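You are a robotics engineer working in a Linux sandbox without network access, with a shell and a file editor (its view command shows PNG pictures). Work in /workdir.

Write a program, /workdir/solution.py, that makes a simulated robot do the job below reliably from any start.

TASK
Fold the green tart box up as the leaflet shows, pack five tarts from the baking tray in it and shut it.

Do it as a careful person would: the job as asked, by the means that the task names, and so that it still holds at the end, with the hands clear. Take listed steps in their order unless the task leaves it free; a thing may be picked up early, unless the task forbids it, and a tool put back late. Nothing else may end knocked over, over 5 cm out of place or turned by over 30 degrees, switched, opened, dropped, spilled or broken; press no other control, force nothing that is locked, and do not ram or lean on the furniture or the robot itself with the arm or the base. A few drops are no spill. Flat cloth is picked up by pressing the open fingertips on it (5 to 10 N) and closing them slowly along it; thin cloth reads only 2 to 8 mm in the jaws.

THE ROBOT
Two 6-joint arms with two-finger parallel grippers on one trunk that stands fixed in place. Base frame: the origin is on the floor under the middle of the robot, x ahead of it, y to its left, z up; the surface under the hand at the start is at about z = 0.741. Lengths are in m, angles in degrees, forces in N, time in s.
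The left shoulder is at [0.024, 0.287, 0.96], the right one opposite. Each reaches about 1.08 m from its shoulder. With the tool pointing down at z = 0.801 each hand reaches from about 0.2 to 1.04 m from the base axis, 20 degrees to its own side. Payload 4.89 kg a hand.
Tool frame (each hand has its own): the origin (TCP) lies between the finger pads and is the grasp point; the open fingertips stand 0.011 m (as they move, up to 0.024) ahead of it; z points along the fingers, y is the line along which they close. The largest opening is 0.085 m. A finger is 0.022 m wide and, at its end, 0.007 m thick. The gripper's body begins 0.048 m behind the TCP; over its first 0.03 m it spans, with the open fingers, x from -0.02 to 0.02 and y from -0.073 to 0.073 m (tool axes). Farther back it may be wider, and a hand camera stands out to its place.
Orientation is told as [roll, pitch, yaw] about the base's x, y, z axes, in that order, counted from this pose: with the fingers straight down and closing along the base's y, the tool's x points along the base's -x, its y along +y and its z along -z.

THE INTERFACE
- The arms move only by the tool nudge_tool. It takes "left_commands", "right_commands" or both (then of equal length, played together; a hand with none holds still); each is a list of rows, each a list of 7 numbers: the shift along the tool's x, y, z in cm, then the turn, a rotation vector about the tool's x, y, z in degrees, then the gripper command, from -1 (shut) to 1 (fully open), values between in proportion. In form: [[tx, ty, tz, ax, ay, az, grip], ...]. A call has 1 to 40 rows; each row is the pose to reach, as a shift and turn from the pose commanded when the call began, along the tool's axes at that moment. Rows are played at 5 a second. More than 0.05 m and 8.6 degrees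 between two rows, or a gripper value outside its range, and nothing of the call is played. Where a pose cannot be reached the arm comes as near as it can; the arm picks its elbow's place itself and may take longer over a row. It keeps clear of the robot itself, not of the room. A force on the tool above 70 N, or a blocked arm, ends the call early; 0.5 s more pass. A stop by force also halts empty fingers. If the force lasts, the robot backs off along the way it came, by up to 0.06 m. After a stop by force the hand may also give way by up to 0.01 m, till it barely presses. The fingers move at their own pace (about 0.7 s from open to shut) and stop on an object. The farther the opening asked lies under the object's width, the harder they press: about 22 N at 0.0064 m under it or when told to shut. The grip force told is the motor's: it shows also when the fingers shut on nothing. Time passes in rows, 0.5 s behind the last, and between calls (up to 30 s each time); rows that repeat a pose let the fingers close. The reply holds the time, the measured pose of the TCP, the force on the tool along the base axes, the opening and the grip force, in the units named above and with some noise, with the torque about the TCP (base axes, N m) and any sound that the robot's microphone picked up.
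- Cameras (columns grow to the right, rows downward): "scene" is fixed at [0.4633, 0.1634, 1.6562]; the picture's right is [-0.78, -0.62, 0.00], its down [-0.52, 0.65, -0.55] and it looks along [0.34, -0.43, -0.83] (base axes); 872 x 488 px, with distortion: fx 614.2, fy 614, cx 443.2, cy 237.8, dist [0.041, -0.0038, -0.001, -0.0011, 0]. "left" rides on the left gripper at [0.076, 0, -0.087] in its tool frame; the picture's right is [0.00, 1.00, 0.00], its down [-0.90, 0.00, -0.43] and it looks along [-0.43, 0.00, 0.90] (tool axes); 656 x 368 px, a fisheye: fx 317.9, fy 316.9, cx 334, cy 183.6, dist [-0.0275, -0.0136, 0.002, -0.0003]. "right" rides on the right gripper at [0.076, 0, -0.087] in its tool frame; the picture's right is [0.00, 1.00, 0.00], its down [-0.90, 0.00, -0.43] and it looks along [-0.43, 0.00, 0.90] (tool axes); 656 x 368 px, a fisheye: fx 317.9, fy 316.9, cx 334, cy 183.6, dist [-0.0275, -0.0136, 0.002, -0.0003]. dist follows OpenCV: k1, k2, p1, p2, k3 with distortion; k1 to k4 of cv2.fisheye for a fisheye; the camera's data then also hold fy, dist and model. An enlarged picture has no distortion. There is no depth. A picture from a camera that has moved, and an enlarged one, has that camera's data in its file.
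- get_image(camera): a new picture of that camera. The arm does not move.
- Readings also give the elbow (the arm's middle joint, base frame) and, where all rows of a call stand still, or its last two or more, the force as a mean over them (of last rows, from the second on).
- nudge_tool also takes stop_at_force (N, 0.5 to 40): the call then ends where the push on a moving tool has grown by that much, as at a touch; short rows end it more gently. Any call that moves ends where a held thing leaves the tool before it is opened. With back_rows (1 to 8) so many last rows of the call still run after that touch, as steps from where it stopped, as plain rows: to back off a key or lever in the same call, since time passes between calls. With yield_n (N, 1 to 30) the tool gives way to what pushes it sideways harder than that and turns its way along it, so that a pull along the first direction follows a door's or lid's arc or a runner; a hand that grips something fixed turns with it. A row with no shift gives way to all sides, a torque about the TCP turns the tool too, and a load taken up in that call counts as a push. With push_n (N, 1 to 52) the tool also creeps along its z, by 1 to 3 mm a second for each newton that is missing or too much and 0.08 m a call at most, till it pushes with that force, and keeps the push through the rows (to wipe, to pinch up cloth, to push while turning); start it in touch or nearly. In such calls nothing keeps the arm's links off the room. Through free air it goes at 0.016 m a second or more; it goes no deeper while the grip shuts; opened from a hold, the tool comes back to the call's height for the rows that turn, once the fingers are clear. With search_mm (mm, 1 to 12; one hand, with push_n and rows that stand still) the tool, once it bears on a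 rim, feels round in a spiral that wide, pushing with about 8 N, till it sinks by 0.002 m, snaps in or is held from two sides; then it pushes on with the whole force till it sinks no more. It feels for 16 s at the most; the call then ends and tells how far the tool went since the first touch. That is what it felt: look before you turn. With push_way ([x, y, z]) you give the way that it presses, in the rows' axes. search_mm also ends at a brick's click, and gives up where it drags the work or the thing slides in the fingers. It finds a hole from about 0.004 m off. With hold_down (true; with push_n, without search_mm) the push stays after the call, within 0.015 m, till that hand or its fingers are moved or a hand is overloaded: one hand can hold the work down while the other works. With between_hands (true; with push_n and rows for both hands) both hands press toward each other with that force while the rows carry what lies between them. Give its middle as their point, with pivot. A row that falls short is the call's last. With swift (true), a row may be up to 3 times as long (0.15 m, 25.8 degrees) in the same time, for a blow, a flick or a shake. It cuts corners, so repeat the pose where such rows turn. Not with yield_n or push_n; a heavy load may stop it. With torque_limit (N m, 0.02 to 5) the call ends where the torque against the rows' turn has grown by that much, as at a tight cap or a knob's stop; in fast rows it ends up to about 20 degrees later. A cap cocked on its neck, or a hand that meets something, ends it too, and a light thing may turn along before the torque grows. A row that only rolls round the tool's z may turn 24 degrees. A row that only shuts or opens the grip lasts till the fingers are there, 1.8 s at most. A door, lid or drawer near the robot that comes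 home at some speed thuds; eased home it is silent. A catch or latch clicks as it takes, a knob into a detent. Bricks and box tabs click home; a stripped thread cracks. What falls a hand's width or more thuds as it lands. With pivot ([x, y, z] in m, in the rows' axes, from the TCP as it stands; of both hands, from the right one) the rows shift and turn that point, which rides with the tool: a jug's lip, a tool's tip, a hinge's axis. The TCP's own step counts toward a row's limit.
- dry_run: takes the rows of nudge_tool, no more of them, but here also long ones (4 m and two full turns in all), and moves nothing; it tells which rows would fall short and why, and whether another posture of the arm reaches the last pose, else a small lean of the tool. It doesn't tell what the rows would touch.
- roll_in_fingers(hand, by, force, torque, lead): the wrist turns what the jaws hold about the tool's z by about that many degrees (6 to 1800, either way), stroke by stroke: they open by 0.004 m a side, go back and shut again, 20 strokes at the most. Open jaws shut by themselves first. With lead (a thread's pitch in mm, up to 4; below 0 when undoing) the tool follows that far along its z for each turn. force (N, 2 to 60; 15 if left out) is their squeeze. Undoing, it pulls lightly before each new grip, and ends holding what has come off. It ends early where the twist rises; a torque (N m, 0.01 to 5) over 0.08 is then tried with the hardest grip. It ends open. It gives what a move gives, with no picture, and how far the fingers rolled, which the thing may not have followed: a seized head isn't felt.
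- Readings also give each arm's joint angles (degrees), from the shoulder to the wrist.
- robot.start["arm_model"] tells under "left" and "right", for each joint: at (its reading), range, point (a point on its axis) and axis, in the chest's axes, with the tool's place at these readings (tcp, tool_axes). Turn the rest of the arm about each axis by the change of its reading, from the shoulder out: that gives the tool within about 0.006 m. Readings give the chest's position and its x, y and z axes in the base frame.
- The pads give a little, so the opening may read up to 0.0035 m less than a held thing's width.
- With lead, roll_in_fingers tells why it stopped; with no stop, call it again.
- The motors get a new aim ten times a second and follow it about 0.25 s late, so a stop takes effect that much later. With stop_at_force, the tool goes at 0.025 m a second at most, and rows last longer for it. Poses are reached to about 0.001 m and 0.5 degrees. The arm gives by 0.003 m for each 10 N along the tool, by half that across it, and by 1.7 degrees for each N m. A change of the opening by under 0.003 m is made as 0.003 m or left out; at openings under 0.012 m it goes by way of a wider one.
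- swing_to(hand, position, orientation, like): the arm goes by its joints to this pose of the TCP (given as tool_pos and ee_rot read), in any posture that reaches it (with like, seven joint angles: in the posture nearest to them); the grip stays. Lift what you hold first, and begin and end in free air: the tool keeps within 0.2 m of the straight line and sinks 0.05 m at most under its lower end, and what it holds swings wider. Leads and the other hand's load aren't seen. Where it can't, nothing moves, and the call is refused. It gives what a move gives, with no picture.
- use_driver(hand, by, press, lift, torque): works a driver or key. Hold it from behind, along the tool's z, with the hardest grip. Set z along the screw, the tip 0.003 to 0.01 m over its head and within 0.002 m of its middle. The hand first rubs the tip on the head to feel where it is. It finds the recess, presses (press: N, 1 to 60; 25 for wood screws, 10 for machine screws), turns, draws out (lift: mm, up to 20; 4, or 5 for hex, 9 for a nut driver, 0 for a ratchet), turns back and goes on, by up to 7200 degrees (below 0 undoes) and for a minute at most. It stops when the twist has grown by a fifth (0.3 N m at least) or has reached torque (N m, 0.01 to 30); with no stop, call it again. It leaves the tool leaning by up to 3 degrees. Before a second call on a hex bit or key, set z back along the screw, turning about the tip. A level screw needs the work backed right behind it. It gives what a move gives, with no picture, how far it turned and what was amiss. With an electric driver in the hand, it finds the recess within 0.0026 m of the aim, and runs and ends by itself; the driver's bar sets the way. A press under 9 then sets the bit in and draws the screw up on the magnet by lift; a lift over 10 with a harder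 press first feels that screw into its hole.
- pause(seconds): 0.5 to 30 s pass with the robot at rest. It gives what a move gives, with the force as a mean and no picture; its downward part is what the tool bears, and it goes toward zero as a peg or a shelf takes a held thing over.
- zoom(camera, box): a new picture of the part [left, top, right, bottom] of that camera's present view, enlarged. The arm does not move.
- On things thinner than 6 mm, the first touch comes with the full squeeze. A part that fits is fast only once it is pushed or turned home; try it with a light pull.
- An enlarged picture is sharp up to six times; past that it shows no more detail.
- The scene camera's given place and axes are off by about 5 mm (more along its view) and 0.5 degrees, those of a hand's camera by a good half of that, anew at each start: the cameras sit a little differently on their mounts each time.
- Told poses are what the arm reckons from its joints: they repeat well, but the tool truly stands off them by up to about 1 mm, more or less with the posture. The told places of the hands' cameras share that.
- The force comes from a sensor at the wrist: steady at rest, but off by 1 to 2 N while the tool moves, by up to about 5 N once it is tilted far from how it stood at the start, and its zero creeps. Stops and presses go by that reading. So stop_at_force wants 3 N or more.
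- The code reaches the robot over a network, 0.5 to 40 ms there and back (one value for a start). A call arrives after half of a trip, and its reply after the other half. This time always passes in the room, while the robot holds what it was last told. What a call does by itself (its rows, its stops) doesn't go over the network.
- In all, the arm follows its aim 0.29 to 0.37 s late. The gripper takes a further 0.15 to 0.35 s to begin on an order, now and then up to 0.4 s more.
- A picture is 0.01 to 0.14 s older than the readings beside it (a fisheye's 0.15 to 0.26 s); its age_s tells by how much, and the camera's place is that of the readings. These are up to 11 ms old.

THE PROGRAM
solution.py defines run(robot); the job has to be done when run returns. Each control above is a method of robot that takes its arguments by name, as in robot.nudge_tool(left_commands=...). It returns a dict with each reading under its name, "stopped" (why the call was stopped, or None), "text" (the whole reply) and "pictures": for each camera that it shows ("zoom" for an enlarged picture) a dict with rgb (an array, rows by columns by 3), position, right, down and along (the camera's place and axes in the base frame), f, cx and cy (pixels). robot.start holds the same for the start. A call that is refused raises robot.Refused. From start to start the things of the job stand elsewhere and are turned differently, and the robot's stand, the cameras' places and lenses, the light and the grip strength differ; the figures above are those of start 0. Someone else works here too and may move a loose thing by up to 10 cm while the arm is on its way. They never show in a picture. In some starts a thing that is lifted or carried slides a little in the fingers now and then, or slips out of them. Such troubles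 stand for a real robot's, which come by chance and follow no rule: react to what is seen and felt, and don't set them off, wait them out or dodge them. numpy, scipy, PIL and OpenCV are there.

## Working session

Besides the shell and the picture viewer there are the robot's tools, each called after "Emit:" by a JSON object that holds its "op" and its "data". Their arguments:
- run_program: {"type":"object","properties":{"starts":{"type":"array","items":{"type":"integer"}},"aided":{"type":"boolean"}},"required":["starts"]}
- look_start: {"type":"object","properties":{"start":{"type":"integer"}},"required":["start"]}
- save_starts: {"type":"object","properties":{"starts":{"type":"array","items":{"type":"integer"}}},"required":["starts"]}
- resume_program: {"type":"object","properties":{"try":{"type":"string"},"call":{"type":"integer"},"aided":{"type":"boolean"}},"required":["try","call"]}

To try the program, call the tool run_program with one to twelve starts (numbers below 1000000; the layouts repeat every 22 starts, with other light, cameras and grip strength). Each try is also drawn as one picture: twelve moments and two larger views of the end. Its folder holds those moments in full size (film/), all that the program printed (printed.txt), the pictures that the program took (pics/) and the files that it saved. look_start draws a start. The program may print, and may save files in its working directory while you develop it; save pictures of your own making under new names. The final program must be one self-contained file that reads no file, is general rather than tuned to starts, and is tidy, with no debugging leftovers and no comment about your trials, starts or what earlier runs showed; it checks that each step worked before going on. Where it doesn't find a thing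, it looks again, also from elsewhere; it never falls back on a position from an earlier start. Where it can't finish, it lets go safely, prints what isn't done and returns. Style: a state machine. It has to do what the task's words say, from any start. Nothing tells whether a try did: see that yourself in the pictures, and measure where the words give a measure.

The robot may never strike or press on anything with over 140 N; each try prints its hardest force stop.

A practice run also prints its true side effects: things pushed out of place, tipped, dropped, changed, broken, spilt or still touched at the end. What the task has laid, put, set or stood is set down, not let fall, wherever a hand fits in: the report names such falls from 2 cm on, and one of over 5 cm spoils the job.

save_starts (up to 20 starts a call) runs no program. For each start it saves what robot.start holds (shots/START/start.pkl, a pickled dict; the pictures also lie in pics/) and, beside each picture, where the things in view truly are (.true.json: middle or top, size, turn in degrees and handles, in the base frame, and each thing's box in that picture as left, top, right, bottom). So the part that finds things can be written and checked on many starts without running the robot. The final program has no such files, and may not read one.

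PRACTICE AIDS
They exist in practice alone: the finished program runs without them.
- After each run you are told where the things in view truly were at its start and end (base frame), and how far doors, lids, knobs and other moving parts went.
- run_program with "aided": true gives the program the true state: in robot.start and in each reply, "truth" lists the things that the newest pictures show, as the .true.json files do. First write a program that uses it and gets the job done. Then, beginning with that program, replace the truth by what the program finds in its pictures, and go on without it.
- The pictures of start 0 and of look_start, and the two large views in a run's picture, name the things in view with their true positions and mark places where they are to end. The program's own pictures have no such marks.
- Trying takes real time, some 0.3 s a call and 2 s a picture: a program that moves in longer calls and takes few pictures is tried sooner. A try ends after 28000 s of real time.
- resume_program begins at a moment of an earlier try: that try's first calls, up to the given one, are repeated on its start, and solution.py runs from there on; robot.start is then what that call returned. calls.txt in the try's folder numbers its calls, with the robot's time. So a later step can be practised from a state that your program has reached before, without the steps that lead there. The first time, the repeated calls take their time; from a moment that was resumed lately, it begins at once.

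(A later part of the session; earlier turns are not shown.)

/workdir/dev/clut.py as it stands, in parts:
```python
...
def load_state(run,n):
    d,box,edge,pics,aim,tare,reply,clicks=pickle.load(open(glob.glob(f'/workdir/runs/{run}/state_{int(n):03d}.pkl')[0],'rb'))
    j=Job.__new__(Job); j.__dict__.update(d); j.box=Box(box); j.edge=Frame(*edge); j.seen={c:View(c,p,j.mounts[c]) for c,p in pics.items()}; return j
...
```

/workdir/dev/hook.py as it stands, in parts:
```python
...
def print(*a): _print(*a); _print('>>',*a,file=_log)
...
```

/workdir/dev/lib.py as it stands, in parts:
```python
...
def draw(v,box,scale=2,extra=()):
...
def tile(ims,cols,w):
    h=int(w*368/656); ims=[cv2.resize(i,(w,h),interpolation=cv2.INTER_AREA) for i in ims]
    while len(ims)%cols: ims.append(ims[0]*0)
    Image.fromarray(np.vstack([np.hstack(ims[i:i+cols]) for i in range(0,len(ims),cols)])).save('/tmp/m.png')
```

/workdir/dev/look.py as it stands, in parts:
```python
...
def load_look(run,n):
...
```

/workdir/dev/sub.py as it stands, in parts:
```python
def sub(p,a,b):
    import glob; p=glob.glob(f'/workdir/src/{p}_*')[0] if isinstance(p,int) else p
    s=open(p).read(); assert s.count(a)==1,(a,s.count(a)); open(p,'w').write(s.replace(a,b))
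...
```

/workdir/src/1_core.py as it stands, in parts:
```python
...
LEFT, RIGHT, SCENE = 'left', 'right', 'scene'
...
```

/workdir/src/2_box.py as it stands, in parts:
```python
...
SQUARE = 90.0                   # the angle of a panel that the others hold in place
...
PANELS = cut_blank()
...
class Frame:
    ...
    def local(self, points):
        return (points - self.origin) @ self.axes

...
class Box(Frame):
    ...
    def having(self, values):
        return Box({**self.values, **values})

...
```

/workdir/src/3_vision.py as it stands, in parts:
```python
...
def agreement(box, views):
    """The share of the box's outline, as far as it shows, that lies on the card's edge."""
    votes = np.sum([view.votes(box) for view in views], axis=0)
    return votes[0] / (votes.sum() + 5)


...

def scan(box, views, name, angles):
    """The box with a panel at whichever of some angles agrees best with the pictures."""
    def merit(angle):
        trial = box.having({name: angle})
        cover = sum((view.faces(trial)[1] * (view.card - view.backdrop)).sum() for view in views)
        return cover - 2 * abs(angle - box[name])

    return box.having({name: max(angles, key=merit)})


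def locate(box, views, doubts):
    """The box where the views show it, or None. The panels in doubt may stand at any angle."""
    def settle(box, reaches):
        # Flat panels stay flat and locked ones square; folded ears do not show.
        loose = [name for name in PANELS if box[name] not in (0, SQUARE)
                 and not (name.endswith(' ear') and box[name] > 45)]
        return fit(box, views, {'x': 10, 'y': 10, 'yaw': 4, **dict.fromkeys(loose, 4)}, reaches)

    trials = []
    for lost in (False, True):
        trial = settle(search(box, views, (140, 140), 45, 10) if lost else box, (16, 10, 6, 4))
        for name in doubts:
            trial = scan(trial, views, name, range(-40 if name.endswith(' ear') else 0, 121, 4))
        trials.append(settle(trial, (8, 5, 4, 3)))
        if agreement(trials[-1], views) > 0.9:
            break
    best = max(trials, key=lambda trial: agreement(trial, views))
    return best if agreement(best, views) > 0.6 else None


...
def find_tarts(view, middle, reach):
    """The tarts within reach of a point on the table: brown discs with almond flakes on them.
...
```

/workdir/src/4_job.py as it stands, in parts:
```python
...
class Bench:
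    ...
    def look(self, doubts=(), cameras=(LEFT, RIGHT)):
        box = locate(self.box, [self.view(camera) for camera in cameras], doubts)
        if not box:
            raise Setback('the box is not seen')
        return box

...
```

```bash
cd /workdir; cat dev/look.py dev/pic.py dev/t_tarts.py dev/s.sh dev/l.sh dev/sub.py; head -30 dev/clut.py; cat dev/lib.py
```

```text
# usage: look.py RUN CALL [fit]  -> overlay of the look that ended at CALL
exec(open('/workdir/dev/lib.py').read())
import os
def load_look(run,n):
    run=glob.glob(f'/workdir/runs/{run}*')[0]
    before,after,mounts,A,pose,a,k=pickle.load(open(f'{run}/look_{n:03d}.pkl','rb'))
    cams=(LEFT,RIGHT)
    calls=[l for l in open(run+'/calls.txt') if l.split() and l.split()[0].rstrip(':').isdigit()]
    idx=[int(l.split()[0].rstrip(':')) for l in calls if 'get_image' in l or 'zoom' in l]
    files=[f for f in sorted(glob.glob(run+'/pics/*.png')) if not os.path.basename(f).startswith('000')]
    views=[]
    for c in cams:
        f=[f for f,i in zip(files,idx) if i<=n and f.endswith(c+'.png')][-1]
        views.append(View(c,load(f),mounts[c]))
    return Box(before),Box(after),views,A,pose,k
if __name__=='__main__':
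    ims=[]
    for n in sys.argv[2:]:
        before,after,views,A,pose,k=load_look(sys.argv[1],int(n))
        ims+=[draw(v,after) for v in views]
    tile(ims,3 if len(ims)!=4 and len(ims)>2 else 2,656)
# pic.py RUN CALL... -> montage of the pictures taken in these calls
import sys,glob,os
def pic_files(run):
    run=glob.glob(f'/workdir/runs/{run}')[0]
    idx=[int(l.split()[0]) for l in open(run+'/calls.txt') if 'get_image' in l or 'zoom' in l]
    files=[f for f in sorted(glob.glob(run+'/pics/*.png')) if not os.path.basename(f).startswith('000')]
    return dict(zip(idx[-len(files):],files))
if __name__=='__main__':
    from mont import mont
    P=pic_files(sys.argv[1]); n=len(sys.argv)-2
    mont([P[int(c)] for c in sys.argv[2:]],'/tmp/m.png',min(n,3) if n!=4 else 2,560 if n>2 else 656)
exec(open('/workdir/dev/lib.py').read())
def test(f,P,z,cam=LEFT,mount=np.zeros(6),m=(830,50)):
    v=View(cam,load(f),mount); m=np.r_[m,z]
    F=find_tarts(v,m,350)
    d=[np.linalg.norm(t[:2]-P[:,:2],axis=1).min() for t in F]
    print(f.split('/')[1],' '.join('%.0f'%e if e<12 else str(t[:2]) for e,t in zip(d,F)),end=' | ')
for s in range(20):
    T=things(f'shots/{s}/pics/000_scene.png')+things(f'shots/{s}/pics/000_left.png')
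    P=np.unique(1000*np.array([t['centre'] for t in T if t['name']=='tart']),axis=0)
    test(f'shots/{s}/pics/000_left.png',P,P[0,2]-15)
    if s==17:
        M=pickle.load(open('runs/059_start17/state_250.pkl','rb'))[0]['mounts']
        for n in (294,297): test(f'runs/059_start17/pics/{n}_left.png',P,733,LEFT,M[LEFT])
        P[0,:2]=(641,-329);P[2,:2]=(708,-325)
        test('runs/059_start17/pics/319_left.png',P,733,LEFT,M[LEFT],(780,-100));test('runs/059_start17/pics/320_right.png',P,733,RIGHT,M[RIGHT],(780,-100)); print()
#!/bin/bash
# s.sh RUN... : one-screen summary
for r in "$@"; do for d in /workdir/runs/$r*; do echo "## $(basename $d)"; python3 - $d/log.txt <<'P'
import sys,re
prev=set()
for l in open(sys.argv[1]):
    if l.startswith('====='):
        w=l.split(); print(' ',w[2],w[1],*[a for a in w[4:] if a not in prev],end=';'); prev=set(w[4:])
    elif l.startswith('>>') and 'calls' not in l: print('\n',l.strip())
    elif 'LOOK' in l and 'err(' in l:
        e=[abs(float(x)) for x in re.split('[ |]',re.search(r'err\((.*?)\)',l).group(1))]; w=float(re.search(r' ag([\d.]+)',l).group(1))
        if max(e[:2])>3 or e[3]>1.2 or w<0.8: print('\n',l.strip()[:150])
print()
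P
done; done
#!/bin/bash
# l.sh RUN FROMCALL [TOCALL] : compact log
awk -v a=$2 -v b=${3:-99999} '{n=($1 ~ /^[0-9]+$/)?$1:n} n>=a && n<=b' /workdir/runs/$1*/log.txt | grep -v -E '^[0-9]+ (park|hover|hold|let_go):.*t0\) *(TOUCH|SLIP)? *$' | sed -E 's/ d\(-?[01] -?[01] -?0 t0\)//; s/w0\.0\/[0-9.]+//; s/ +$//; s/-0 /0 /g'
def sub(p,a,b):
    import glob; p=glob.glob(f'/workdir/src/{p}_*')[0] if isinstance(p,int) else p
    s=open(p).read(); assert s.count(a)==1,(a,s.count(a)); open(p,'w').write(s.replace(a,b))
def cut(p,a,b,new):
    import glob; p=glob.glob(f'/workdir/src/{p}_*')[0]
    s=open(p).read(); i=s.index(a); j=s.index(b,i) if b else len(s); open(p,'w').write(s[:i]+new+s[j:])
exec(open('/workdir/dev/lib.py').read())
def load_state(run,n):
    d,box,edge,pics,aim,tare,reply,clicks=pickle.load(open(glob.glob(f'/workdir/runs/{run}/state_{int(n):03d}.pkl')[0],'rb'))
    j=Job.__new__(Job); j.__dict__.update(d); j.box=Box(box); j.edge=Frame(*edge); j.seen={c:View(c,p,j.mounts[c]) for c,p in pics.items()}; return j
if __name__=='__main__':
    ims=[]
    for a in sys.argv[1:]:
        j=load_state(*a.split('/')); lane=j.lane(); v=j.seen[LEFT]; C=find_clutter(v,lane,j.box); im=draw(v,j.box)
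        for p in v.project(lane.world(C)): cv2.circle(im,(int(2*p[0]),int(2*p[1])),1,(255,0,255),-1)
        print(a,j.box.origin,j.workplace().origin,j.edge.yaw); ims.append(im)
    tile(ims,2,656)
import glob,json,pickle,time,sys
exec(''.join(open(f).read() for f in sorted(glob.glob('/workdir/src/[1-9]_*.py'))))
sys.path.insert(0,'/workdir/dev')
from cam import load
from PIL import Image
np.set_printoptions(precision=2,suppress=True,linewidth=200)
def things(path): return json.load(open(path[:-4]+'.true.json'))['things']
def draw(v,box,scale=2,extra=()):
    im=cv2.resize(np.array(v.picture['rgb']),None,fx=scale,fy=scale,interpolation=cv2.INTER_CUBIC)
    S=lambda p: np.int32(((np.asarray(p)+0.5)*scale-0.5)*16)
    if box is not None:
        for r in v.faces(box)[0]: cv2.polylines(im,[S(r)],True,(255,255,255),1,cv2.LINE_AA,4)
        i,n,o=v.edges(box,3); P=np.vstack(v.faces(box)[0])[i]
        for p,e in zip(P,o): cv2.circle(im,tuple(map(int,S(p))),24,(255,0,0) if abs(e)>1 else (0,0,255),-1,cv2.LINE_AA,4)
    for r in extra: cv2.polylines(im,[S(v.project(np.array(r)))],False,(255,0,255),1,cv2.LINE_AA,4)
    return im
def tile(ims,cols,w):
    h=int(w*368/656); ims=[cv2.resize(i,(w,h),interpolation=cv2.INTER_AREA) for i in ims]
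    while len(ims)%cols: ims.append(ims[0]*0)
    Image.fromarray(np.vstack([np.hstack(ims[i:i+cols]) for i in range(0,len(ims),cols)])).save('/tmp/m.png')
```

```bash
cd /workdir && dev/s.sh 068; ls runs/068_start16 | head -100 | tr '\n' ' '
```

```text
## 068_start1
  0 survey;  18 raise_sides;  78 fold_back_ears NB-26 FB-20 NS84 FS87 NF-26 FF-20;  97 fold_front_ears NB81 FB79 NS79 FS80;  115 raise_front_wall NS78 FS78 NF81 FF83;  140 lock_front_wall NS81 IW1 FW44;  181 raise_back_wall NB80 FB78 NS90 FS90 IW89 NF90 FW89 WT91 FF90;  209 fold_wings BW37 LID6 NB84 FB84 NS89 FS89 IW95 FW90 WT84;  248 fold_flap BW38 LID7 NB85 NW97 FB85 FWG94;  260 pack_tarts BW31 LID8 NB83 FB83 FL57;  347 shut_lid;
 >> Done: the box is folded, holds five tarts and is shut.
  366 end BW90 LID92 NB90 FB90 FL88;
## 068_start16
  0 survey;  18 raise_sides;  77 fold_back_ears NB-26 NS84 FB-20 FS87 NF-26 FF-20;  96 fold_front_ears NB81 NS80 FB80 FS80;  114 raise_front_wall NS78 FS78 NF81 FF83;  139 lock_front_wall NB80 NS81 FW45 IW1;  168 raise_back_wall NS90 FB79 FS90 NF90 FW89 WT90 FF90 IW89;  196 fold_wings NB85 BW37 NS89 LID6 FB85 FS89 WT86 IW93;
 LOOK 199 (691 -173 172.0) err(1.0 0.1 -0.1|0.0) ag0.79
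  235 fold_flap BW38 NW95 LID8 FWG95;  247 pack_tarts NB84 BW32 LID7 FB84 FL57;
 >> pack_tarts: no more tarts are seen
  363 pack_tarts;
 >> pack_tarts: no more tarts are seen

 >> Not done: pack tarts, shut lid
  379 end;
## 068_start2
  0 survey;  18 raise_sides;  79 fold_back_ears NS84 NF-29 NB-29 FS88 FF-22 FB-22;  98 fold_front_ears NS80 NB81 FS80 FB80;  116 raise_front_wall NS78 NF80 FS79 FF82;
 LOOK 134 (651 -344 173.7) err(0.5 -0.1 0.4|-0.1) ag0.76
  140 lock_front_wall NS81 FW45 IW1;  181 raise_back_wall NS90 NF90 FW89 WT91 IW89 FS90 FF90;  209 fold_wings NS89 WT87 NB84 IW92 BW36 FS89 FB84 LID7;  248 fold_flap NB85 BW37 FB85 LID8 NW94 FWG96;  260 pack_tarts NB84 BW32 FB84 FL56;  346 shut_lid;
 >> shut_lid: the lid stands at 120 degrees
  370 shut_lid NB90 BW90 FB90 LID92 FL88;
 >> Done: the box is folded, holds five tarts and is shut.
  389 end NS90 BW89 FS90 LID93 FL87;
## 068_start3
  0 survey;  18 raise_sides;  79 fold_back_ears NS85 NB-29 NF-29 FB-20 FS87 FF-20;  97 fold_front_ears NS81 NB81 FB80 FS80;  115 raise_front_wall NS78 NF80 FS79 FF81;  140 lock_front_wall NS81 FW44 IW1 FB79;  169 raise_back_wall NS90 NF90 FW89 WT91 IW88 FS90 FF90;  197 fold_wings NS89 NB85 BW38 FW90 WT85 IW94 LID8 FB85 FS89;  236 fold_flap NB84 BW36 FW89 NW95 FB84 FWG95;  248 pack_tarts NB83 BW31 FB83 FL58;  341 shut_lid;
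 >> shut_lid: the lid stands at 104 degrees
  365 shut_lid NB90 BW89 FW90 LID92 FB90 FL88;
 >> shut_lid: the lid stands at 108 degrees

 >> Not done: shut lid
  386 end;
## 068_start4
  0 survey;  18 raise_sides;  79 fold_back_ears NS85 NB-28 NF-28 FS88 FB-21 FF-22;  98 fold_front_ears NS80 NB81 FS80 FB80;  116 raise_front_wall NS78 NF80 FS78 FF81;  140 lock_front_wall NS81 FW45 IW1;  181 raise_back_wall NS90 NF90 FW89 WT90 IW89 FS90 FF90;  209 fold_wings NS89 NB85 BW37 LID8 WT86 IW93 FS89 FB85;  248 fold_flap NW96 BW36 FWG96;
 LOOK 251 (696 -159 189.5) err(-0.6 -0.3 0.2|1.5) ag0.93
  260 pack_tarts NB84 BW32 FB84 FL57;  360 shut_lid;
 >> shut_lid: the lid stands at 85 degrees
  384 shut_lid NS90 NB90 NW95 BW88 LID94 FS90 FB90 FL86;
 >> Done: the box is folded, holds five tarts and is shut.
  403 end FL85;
## 068_start6
  0 survey;  18 raise_sides;  78 fold_back_ears NB-28 NS84 FB-19 NF-28 FS87 FF-19;  97 fold_front_ears NB81 NS80 FB79 FS80;  115 raise_front_wall NS78 NF80 FS78 FF83;  140 lock_front_wall NS81 FW45 IW1;  181 raise_back_wall NS90 NF90 FS90 FW89 WT91 FF90 IW88;  209 fold_wings NB84 NS89 BW38 LID6 FB84 FS89 FW90 WT84 IW95;  248 fold_flap BW37 NW96 LID7 FWG94;
 LOOK 251 (688 -163 184.5) err(-0.3 -0.6 -0.6|0.5) ag0.78
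  260 pack_tarts BW33 FL57;  345 shut_lid;
 >> Done: the box is folded, holds five tarts and is shut.
  364 end NB90 BW89 LID92 FB90 FL88;
calls.txt film film.png log.txt look_018.pkl look_021.pkl look_028.pkl look_031.pkl look_038.pkl look_041.pkl look_046.pkl look_055.pkl look_058.pkl look_063.pkl look_077.pkl look_080.pkl look_085.pkl look_096.pkl look_099.pkl look_104.pkl look_114.pkl look_117.pkl look_132.pkl look_139.pkl look_142.pkl look_147.pkl look_159.pkl look_168.pkl look_171.pkl look_196.pkl look_199.pkl look_235.pkl look_238.pkl look_247.pkl look_256.pkl look_264.pkl look_273.pkl look_281.pkl look_291.pkl look_295.pkl look_304.pkl look_312.pkl look_321.pkl look_329.pkl look_338.pkl look_346.pkl look_363.pkl pics printed.txt solution.py state_000.pkl state_018.pkl state_077.pkl state_096.pkl state_114.pkl state_139.pkl state_168.pkl state_196.pkl state_235.pkl state_247.pkl state_363.pkl state_379.pkl 
```

```bash
cd /workdir && dev/l.sh 068_start16 247 379 | cut -c1-170; cat > /tmp/a.py <<'E'
exec(open('/workdir/dev/clut.py').read().split("if __name__")[0])
j=load_state('068_start16',363)
v=j.seen[RIGHT]
T=find_tarts(v,j.box.origin,90)
print([j.box.local(t) for t in T])
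im=np.array(v.picture['rgb'])
Image.fromarray(cv2.resize(im,None,fx=2,fy=2,interpolation=cv2.INTER_CUBIC)).save('/tmp/m.png')
E
python3 /tmp/a.py
```

```text
248 seek_tart:1260 L(-15.7 -292.1 99.3)w85.2/0.0 F(0 -1 1)
250 pack_tart:1270 L(-15.4 -293.1 48.7)w61.2/0.0 F(0 0 0)
252 pack_tart:1272 L(-15.4 -292.5 15.4)w60.8/0.1 F(0 0 -0)
253 pack_tart:1278 L(-15.0 -291.7 15.8)w52.0/0.0 F(0 0 -0)
254 pack_tart:1278 L(-15.2 -292.3 15.4)w47.2/1.6 F(0 0 -1)
255 pack_tart:1283 L(-15.0 -292.2 73.7)w47.2/1.5 F(0 0 -1) T(-15 -292 73)
  LOOK 256 (690 -172 171.9) err(-0.5 -0.8 -0.1|-0.1) ag0.94
257 pack_tart:1289 L(-33.9 46.5 73.2)w47.2/1.0 F(0 0 -1) T(-33 47 72 t8)
258 pack_tart:1289 L(-34.0 46.0 40.6)w46.8/1.9 F(0 0 -0) T(-34 46 38 t6)
259 set_down:1302 L(-34.2 46.2 14.7)w46.8/1.0 F(0 0 1) T(-33 46 14) SLIP
260 set_down:1303 L(-33.7 45.8 14.6)w56.4/0.0 F(0 0 0)
261 set_down:1304 L(-33.8 45.8 75.2)w56.4/0.1 F(1 0 -0)
  LOOK 264 (690 -173 172.0) err(-0.2 -0.4 -0.1|0.0) ag0.93
265 seek_tart:1260 L(-91.6 -287.8 100.2)w85.2/0.1 F(0 -1 1)
267 pack_tart:1270 L(-89.2 -287.9 48.2)w61.2/0.0 F(0 0 -0)
269 pack_tart:1272 L(-89.2 -287.8 16.1)w61.2/0.1 F(0 0 0)
270 pack_tart:1278 L(-89.1 -287.1 15.9)w51.2/0.0 F(0 0 0)
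271 pack_tart:1278 L(-89.3 -287.7 15.9)w47.2/1.6 F(0 0 0)
272 pack_tart:1283 L(-89.5 -287.7 73.6)w47.2/1.4 F(0 0 -1) T(-90 -287 72)
  LOOK 273 (690 -172 171.9) err(-0.4 -0.7 -0.1|-0.1) ag0.95
274 pack_tart:1289 L(33.5 46.3 75.8)w47.2/1.2 F(0 1 0) T(33 48 74 t8)
275 pack_tart:1289 L(33.1 46.8 43.9)w47.2/1.5 F(0 1 0) T(33 48 42 t8)
276 set_down:1302 L(33.4 46.7 18.0)w47.2/0.9 F(1 1 1) T(33 48 18 t8)
277 set_down:1303 L(32.9 47.1 19.4)w55.6/0.1 F(0 1 1) T(34 48 14)
278 set_down:1304 L(32.9 47.0 79.6)w55.6/0.0 F(0 1 0)
  LOOK 281 (690 -173 172.0) err(-0.4 -0.5 -0.1|0.0) ag0.92 FL54/57
282 seek_tart:1260 L(-164.2 -282.7 99.4)w84.8/0.0 F(0 -1 1)
284 pack_tart:1270 L(-164.3 -283.5 47.7)w60.8/0.0 F(0 0 0)
286 pack_tart:1272 L(-164.0 -283.7 15.7)w60.8/0.1 F(0 0 0)
287 pack_tart:1278 L(-164.3 -283.2 15.8)w52.0/0.0 F(0 0 -0)
288 pack_tart:1278 L(-164.7 -282.9 16.0)w44.4/13.7 F(0 0 -0)
289 pack_tart:1283 L(-164.1 -283.4 24.9)w49.6/1.7 F(0 0 -1) SLIP
290 pack_tart:1283 L(-164.3 -283.3 73.5)w46.4/0.1 F(0 0 -1)
  LOOK 291 (691 -172 171.9) err(-0.7 -1.1 -0.1|-0.1) ag0.95
  LOOK 295 (690 -172 172.1) err(-0.2 -0.6 -0.1|0.1) ag0.94 FL53/57
296 seek_tart:1260 L(-165.2 -282.1 99.8)w83.6/0.0 F(0 -1 0)
298 pack_tart:1270 L(-165.1 -283.1 47.4)w61.6/0.1 F(0 0 -0)
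300 pack_tart:1272 L(-165.2 -283.0 16.1)w61.6/0.0 F(0 0 0)
301 pack_tart:1278 L(-165.7 -283.2 16.2)w51.6/0.0 F(0 0 0)
302 pack_tart:1278 L(-165.2 -283.0 16.0)w47.6/0.8 F(0 0 -0)
303 pack_tart:1283 L(-164.9 -283.6 74.0)w47.6/1.4 F(0 0 -1) T(-166 -284 72)
  LOOK 304 (690 -172 171.9) err(-0.7 -1.0 -0.1|-0.1) ag0.93
305 pack_tart:1289 L(-0.3 1.4 73.4)w47.6/1.3 F(0 0 -0) T(-1 2 72)
306 pack_tart:1289 L(-0.8 1.5 41.4)w47.6/1.0 F(0 0 0) T(-1 2 40)
307 set_down:1302 L(-1.1 1.7 15.5)w47.6/1.5 F(0 1 1) T(-1 2 14)
308 set_down:1303 L(-1.4 1.9 16.0)w56.0/0.1 F(0 0 1)
309 set_down:1304 L(-1.4 1.9 76.4)w56.0/0.1 F(0 0 0)
  LOOK 312 (690 -172 172.1) err(-0.1 -0.6 -0.1|0.1) ag0.94 FL53/57
313 seek_tart:1260 L(-94.9 -360.1 99.6)w83.2/0.0 F(0 -1 1)
315 pack_tart:1270 L(-93.8 -359.0 48.3)w61.2/0.0 F(0 0 0)
317 pack_tart:1272 L(-94.0 -359.2 15.5)w61.2/0.1 F(0 0 0)
318 pack_tart:1278 L(-93.7 -359.4 14.8)w51.2/0.0 F(0 0 -0)
319 pack_tart:1278 L(-93.7 -359.1 15.2)w47.2/1.2 F(0 0 0)
320 pack_tart:1283 L(-93.6 -359.2 73.6)w47.2/1.1 F(0 0 -1) T(-94 -358 73)
  LOOK 321 (690 -172 172.0) err(-0.7 -0.6 -0.1|-0.0) ag0.94
322 pack_tart:1289 L(-36.4 -41.0 72.7)w47.2/1.6 F(0 0 0) T(-36 -40 72 t8)
323 pack_tart:1289 L(-36.0 -41.1 41.1)w47.2/1.0 F(0 0 0) T(-36 -40 40 t8)
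324 set_down:1302 L(-36.5 -41.5 15.4)w47.2/1.4 F(0 1 1) T(-36 -40 15 t5)
325 set_down:1303 L(-38.3 -41.2 13.9)w56.0/0.0 F(1 0 1)
326 set_down:1304 L(-38.2 -41.4 73.8)w56.0/0.1 F(1 0 -0)
  LOOK 329 (690 -173 172.0) err(-0.3 -0.5 -0.1|-0.0) ag0.92 FL53/57
330 seek_tart:1260 L(-170.7 -355.8 99.1)w83.2/0.0 F(0 -1 1)
332 pack_tart:1270 L(-167.2 -355.5 47.9)w61.2/0.1 F(0 0 -0)
334 pack_tart:1272 L(-168.4 -354.2 15.3)w61.2/0.1 F(1 0 0)
335 pack_tart:1278 L(-169.1 -354.5 15.4)w51.2/0.1 F(0 0 -0)
336 pack_tart:1278 L(-168.4 -354.2 15.8)w46.8/1.4 F(0 0 -0)
337 pack_tart:1283 L(-168.4 -354.2 73.1)w46.8/1.3 F(0 0 -1) T(-168 -354 72)
  LOOK 338 (691 -172 171.9) err(-0.5 -1.1 -0.1|-0.1) ag0.92
339 pack_tart:1289 L(31.7 -41.3 74.0)w46.8/1.0 F(0 0 0) T(32 -42 73 t8)
340 pack_tart:1289 L(32.2 -41.4 42.7)w46.8/0.8 F(0 1 1) T(33 -42 42 t8)
341 set_down:1302 L(32.1 -41.4 16.4)w46.8/1.2 F(1 1 2) T(32 -42 16 t7)
342 set_down:1303 L(31.9 -41.2 16.8)w56.0/0.2 F(0 1 1) T(33 -41 13)
343 set_down:1304 L(31.4 -41.3 76.3)w56.0/0.2 F(1 1 1)
  LOOK 346 (690 -173 171.9) err(-0.6 -0.3 -0.1|-0.1) ag0.94 FL54/57
347 seek_tart:1260 L(-61.3 -180.3 100.4)w85.2/0.0 F(0 -1 1)
349 seek_tart:1260 L(-61.2 -319.7 100.2)w85.2/0.0 F(0 0 -0)
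351 seek_tart:1260 L(-61.4 -460.8 100.3)w85.2/0.0 F(0 0 -0)
353 seek_tart:1260 L(-200.0 -179.1 100.6)w85.2/0.1 F(0 0 0)
355 seek_tart:1260 L(-200.8 -320.8 99.8)w85.2/0.1 F(0 0 0)
357 seek_tart:1260 L(-201.8 -459.8 99.9)w85.2/0.2 F(0 0 -0)
>> pack_tarts: no more tarts are seen
  LOOK 363 (690 -173 172.0) err(-0.4 -0.3 -0.1|-0.0) ag0.91 FL54/57
===== pack_tarts 363 t=794 NB84 BW32 NS89 NW95 LID7 FB84 FS89 NF90 FW89 FWG95 WT86 FF90 IW93 FL57
364 seek_tart:1260 L(-59.9 -179.6 100.0)w85.2/0.1 F(0 -1 1)
366 seek_tart:1260 L(-61.0 -320.2 100.4)w85.2/0.0 F(0 0 -1)
368 seek_tart:1260 L(-60.0 -460.4 100.3)w85.2/0.0 F(0 0 -0)
370 seek_tart:1260 L(5.4 -405.6 100.2)w85.2/0.2 F(0 0 0)
372 seek_tart:1260 L(-200.3 -180.2 99.6)w85.2/0.1 F(0 0 0)
374 seek_tart:1260 L(-201.2 -320.7 100.1)w85.2/0.0 F(0 -1 -0)
376 seek_tart:1260 L(-200.1 -460.6 99.9)w85.2/0.1 F(0 0 -0)
>> pack_tarts: no more tarts are seen
>> Not done: pack tarts, shut lid
===== end 379 t=816 NB84 BW32 NS89 NW95 LID7 FB84 FS89 NF90 FW89 FWG95 WT86 FF90 IW93 FL57
>> calls 379 real 826 NB84 BW32 NS89 NW95 LID7 FB84 FS89 NF90 FW89 FWG95 WT86 FF90 IW93 FL57
[array([-36.56, -41.51,   0.  ]), array([-34.27,  49.7 ,   0.  ]), array([32.48, 49.01,  0.  ]), array([ 31.18, -42.06,   0.  ])]
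```

View /tmp/m.png

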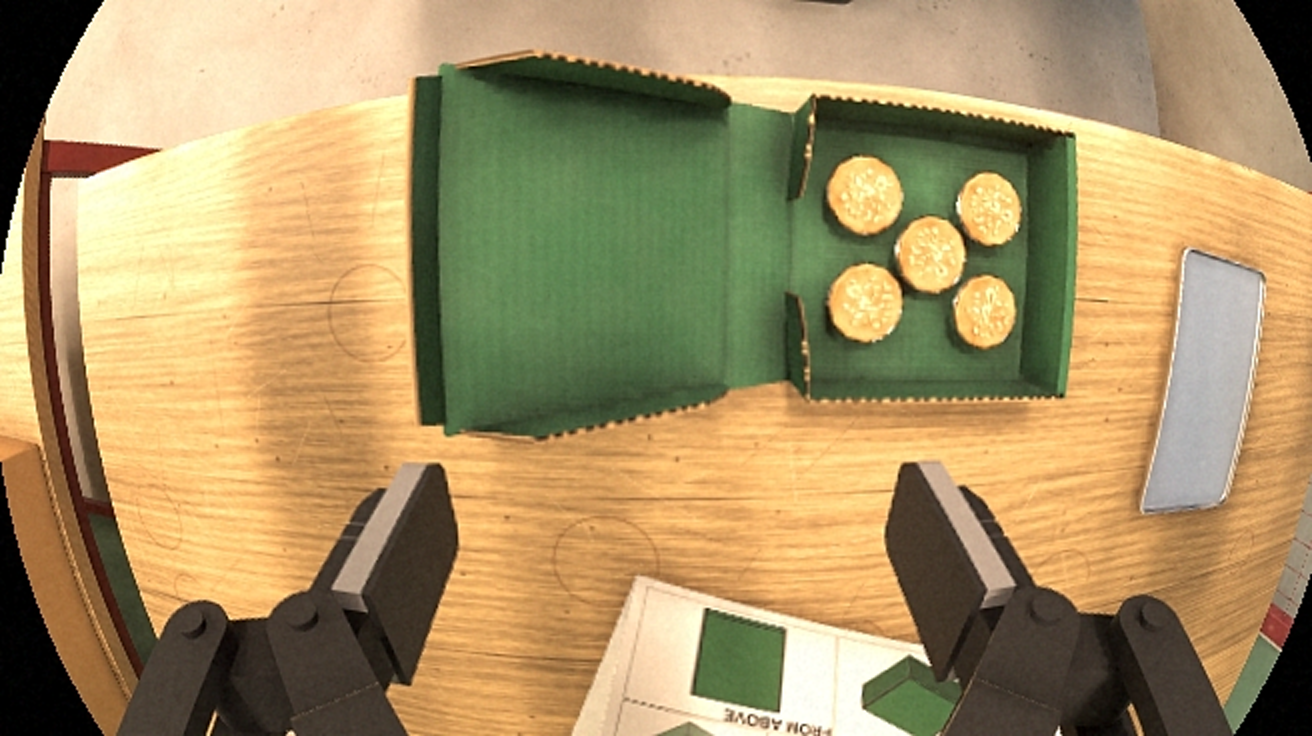

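```bash
cd /workdir && for r in runs/06[3-8]*; do echo $r $(grep -h 'pack_tart:' $r/log.txt | grep -o 'w4[0-9]\.[0-9]/[0-9.]*' | tr '\n' ' '); done; sed -n '/^28[5-9] /p;/^290 /p' runs/068_start16/calls.txt | cut -c1-200; sed -n '/^25[2-6] /p' runs/068_start16/calls.txt | cut -c1-200
```

```text
runs/063_start0
runs/063_start11
runs/063_start2
runs/063_start8
runs/064_start0 w47.6/1.2 w47.6/1.0 w47.2/1.1 w47.2/1.8 w47.6/0.2 w47.6/1.1 w47.6/0.9 w47.6/0.8 w46.8/1.5 w46.8/1.0
runs/064_start14
runs/064_start16
runs/064_start2
runs/065_start0
runs/066_start1
runs/066_start14
runs/066_start16 w44.0/11.3 w47.2/0.1 w47.6/0.8 w47.6/1.3 w47.6/0.6 w47.6/0.6 w47.6/1.2 w48.4/1.6 w47.6/0.8 w47.6/0.2 w47.6/0.5
runs/066_start2
runs/066_start3
runs/066_start7 w47.7/0.5 w47.7/1.0 w48.0/0.3 w48.0/0.1 w47.4/1.2 w47.4/0.6 w47.7/0.6 w47.7/1.0 w47.4/1.1 w47.4/1.4
runs/067_start2
runs/068_start1 w46.3/0.5 w46.3/0.4 w46.3/0.4 w46.8/0.3 w47.3/1.1 w47.3/1.6 w47.3/1.1 w47.3/0.9 w46.8/1.5 w46.8/1.6 w46.8/1.3 w46.8/1.2 w47.3/1.6 w47.3/1.7 w47.3/1.1 w47.3/1.2 w46.8/1.3 w46.8/1.0 w46.8/1.2 w46.8/1.6
runs/068_start16 w47.2/1.6 w47.2/1.5 w47.2/1.0 w46.8/1.9 w47.2/1.6 w47.2/1.4 w47.2/1.2 w47.2/1.5 w44.4/13.7 w49.6/1.7 w46.4/0.1 w47.6/0.8 w47.6/1.4 w47.6/1.3 w47.6/1.0 w47.2/1.2 w47.2/1.1 w47.2/1.6 w47.2/1.0 w46.8/1.4 w46.8/1.3 w46.8/1.0 w46.8/0.8
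runs/068_start2 w47.2/1.9 w47.2/1.6 w47.2/1.8 w47.2/2.0 w47.2/0.8 w47.2/2.0 w47.6/0.4 w47.2/1.3 w47.2/1.6 w47.2/1.5 w47.2/1.6 w47.2/1.9 w47.2/1.4 w47.2/1.7 w47.2/1.6 w47.2/1.1 w46.8/1.5 w46.8/0.8 w46.8/0.8 w46.8/0.6
runs/068_start3 w45.9/1.6 w45.9/2.0 w45.9/2.0 w45.9/1.6 w46.9/1.2 w46.5/1.5 w46.5/1.4 w46.9/1.0 w46.9/1.8 w46.9/1.2 w46.9/1.6 w46.9/1.0 w46.9/1.7 w46.9/1.3 w46.9/1.3 w46.9/1.1 w46.9/1.8 w46.9/0.9 w46.9/1.1 w46.9/0.9
runs/068_start4 w46.4/1.6 w46.4/1.4 w46.4/1.5 w46.4/1.7 w46.8/1.3 w46.8/1.2 w46.8/2.3 w46.8/1.5 w47.3/0.9 w47.3/2.0 w47.3/2.1 w47.3/1.3 w47.3/1.6 w47.3/1.3 w47.3/1.8 w47.3/1.5 w47.3/1.7 w47.3/1.9 w46.4/0.2 w46.4/0.2 w46.4/1.5 w46.4/1.2 w46.4/1.8 w46.4/1.7
runs/068_start6 w46.9/1.6 w46.9/1.3 w46.9/1.3 w46.9/0.5 w47.2/3.6 w46.9/1.4 w46.9/1.8 w46.9/0.8 w47.2/0.9 w47.2/1.5 w47.2/1.3 w47.2/1.2 w47.2/1.3 w47.2/1.1 w47.2/1.1 w47.2/1.1 w46.5/2.3 w46.5/2.0 w46.5/1.9 w46.5/2.0
285 649.2 s get_image
286 652.3 s nudge_tool
287 654.0 s nudge_tool
288 657.0 s nudge_tool
289 657.7 s nudge_tool
290 659.8 s nudge_tool
252 583.3 s nudge_tool
253 585.0 s nudge_tool
254 587.1 s nudge_tool
255 589.7 s nudge_tool
256 589.7 s get_image
```

```bash
cd /workdir && ls runs/068_start{1,2,3,4,6}/look_3[5-9]* runs/068_start4/look_4*; cat > /tmp/a.py <<'E'
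exec(open('/workdir/dev/look.py').read().split("if __name__")[0])
ims=[]
for r,n in (('068_start2',365),('068_start3',360),('068_start4',379)):
    b,a,views,A,pose,k=load_look(r,n)
    ims+=[draw(v,a.having({'lid':92})) for v in views]
tile(ims,2,656)
E
python3 /tmp/a.py
```

```text
runs/068_start1/look_351.pkl
runs/068_start1/look_366.pkl
runs/068_start2/look_350.pkl
runs/068_start2/look_365.pkl
runs/068_start2/look_370.pkl
runs/068_start2/look_374.pkl
runs/068_start2/look_389.pkl
runs/068_start3/look_360.pkl
runs/068_start3/look_365.pkl
runs/068_start3/look_369.pkl
runs/068_start3/look_384.pkl
runs/068_start4/look_352.pkl
runs/068_start4/look_360.pkl
runs/068_start4/look_364.pkl
runs/068_start4/look_379.pkl
runs/068_start4/look_384.pkl
runs/068_start4/look_388.pkl
runs/068_start4/look_403.pkl
runs/068_start6/look_364.pkl
```

View /tmp/m.png

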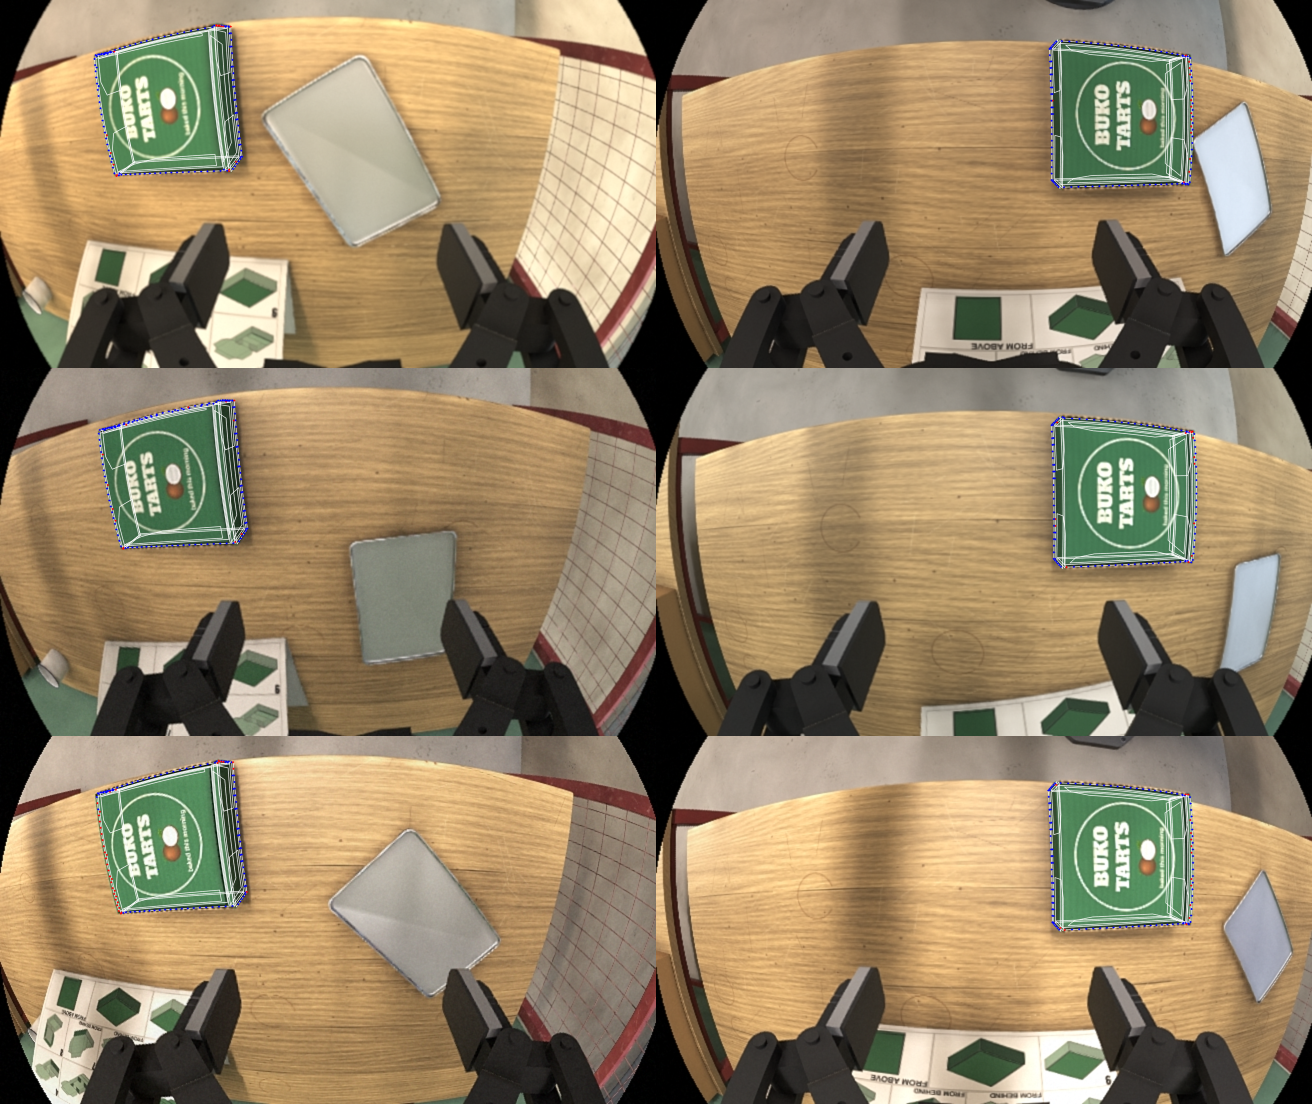

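```bash
cd /workdir && cat > /tmp/e.py <<'E'
exec(open('/workdir/dev/sub.py').read())
sub(3,'''def scan(box, views, name, angles):
    """The box with a panel at whichever of some angles agrees best with the pictures."""
''','''def scan(box, views, name):
    """The box with a panel at the angle that agrees best with the pictures."""
''')
sub(3,'''    return box.having({name: max(angles, key=merit)})
''','''    low = -40 if name.endswith(' ear') else 0
    high = 90 if name.endswith(('wall', 'lid')) else 120
    return box.having({name: max([*range(low, high, 4), high], key=merit)})
''')
sub(3,'''scan(trial, views, name, range(-40 if name.endswith(' ear') else 0, 121, 4))''','''scan(trial, views, name)''')
E
python3 /tmp/e.py; cat > /tmp/a.py <<'E'
exec(open('/workdir/dev/look.py').read().split("if __name__")[0])
SH={**dict.fromkeys(PANELS, SQUARE), 'base': 0}
OP={'back wall':32,'lid':8,'flap':57,'near wing':95,'far wing':95}
def show(b,views): return 'None' if not b else 'BW%.0f L%.0f F%.0f ag%.2f'%(b['back wall'],b['lid'],b['flap'],agreement(b,views))
for r,n in (('068_start1',366),('068_start2',365),('068_start2',389),('068_start3',360),('068_start3',384),('068_start4',379),('068_start4',403),('068_start6',364),('068_start16',346),('068_start4',360),('068_start3',341)):
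    b,a,views,A,pose,k=load_look(r+'/',n)
    print(r,n,A.get('lid'),'| shut:',show(locate(b.having(SH),views,['lid']),views),end=' ')
    for d in (['back wall','lid'],['lid','back wall','lid','flap']):
        print('|',show(locate(b.having(SH),views,d),views),',',show(locate(b.having(OP),views,d),views),end=' ')
    print()
E
python3 /tmp/a.py
```

```text
Traceback (most recent call last):
  File "/tmp/a.py", line 6, in <module>
    b,a,views,A,pose,k=load_look(r+'/',n)
                       ~~~~~~~~~^^^^^^^^^
  File "<string>", line 6, in load_look
NotADirectoryError: [Errno 20] Not a directory: '/workdir/runs/068_start1/look_133.pkl/look_366.pkl'
```

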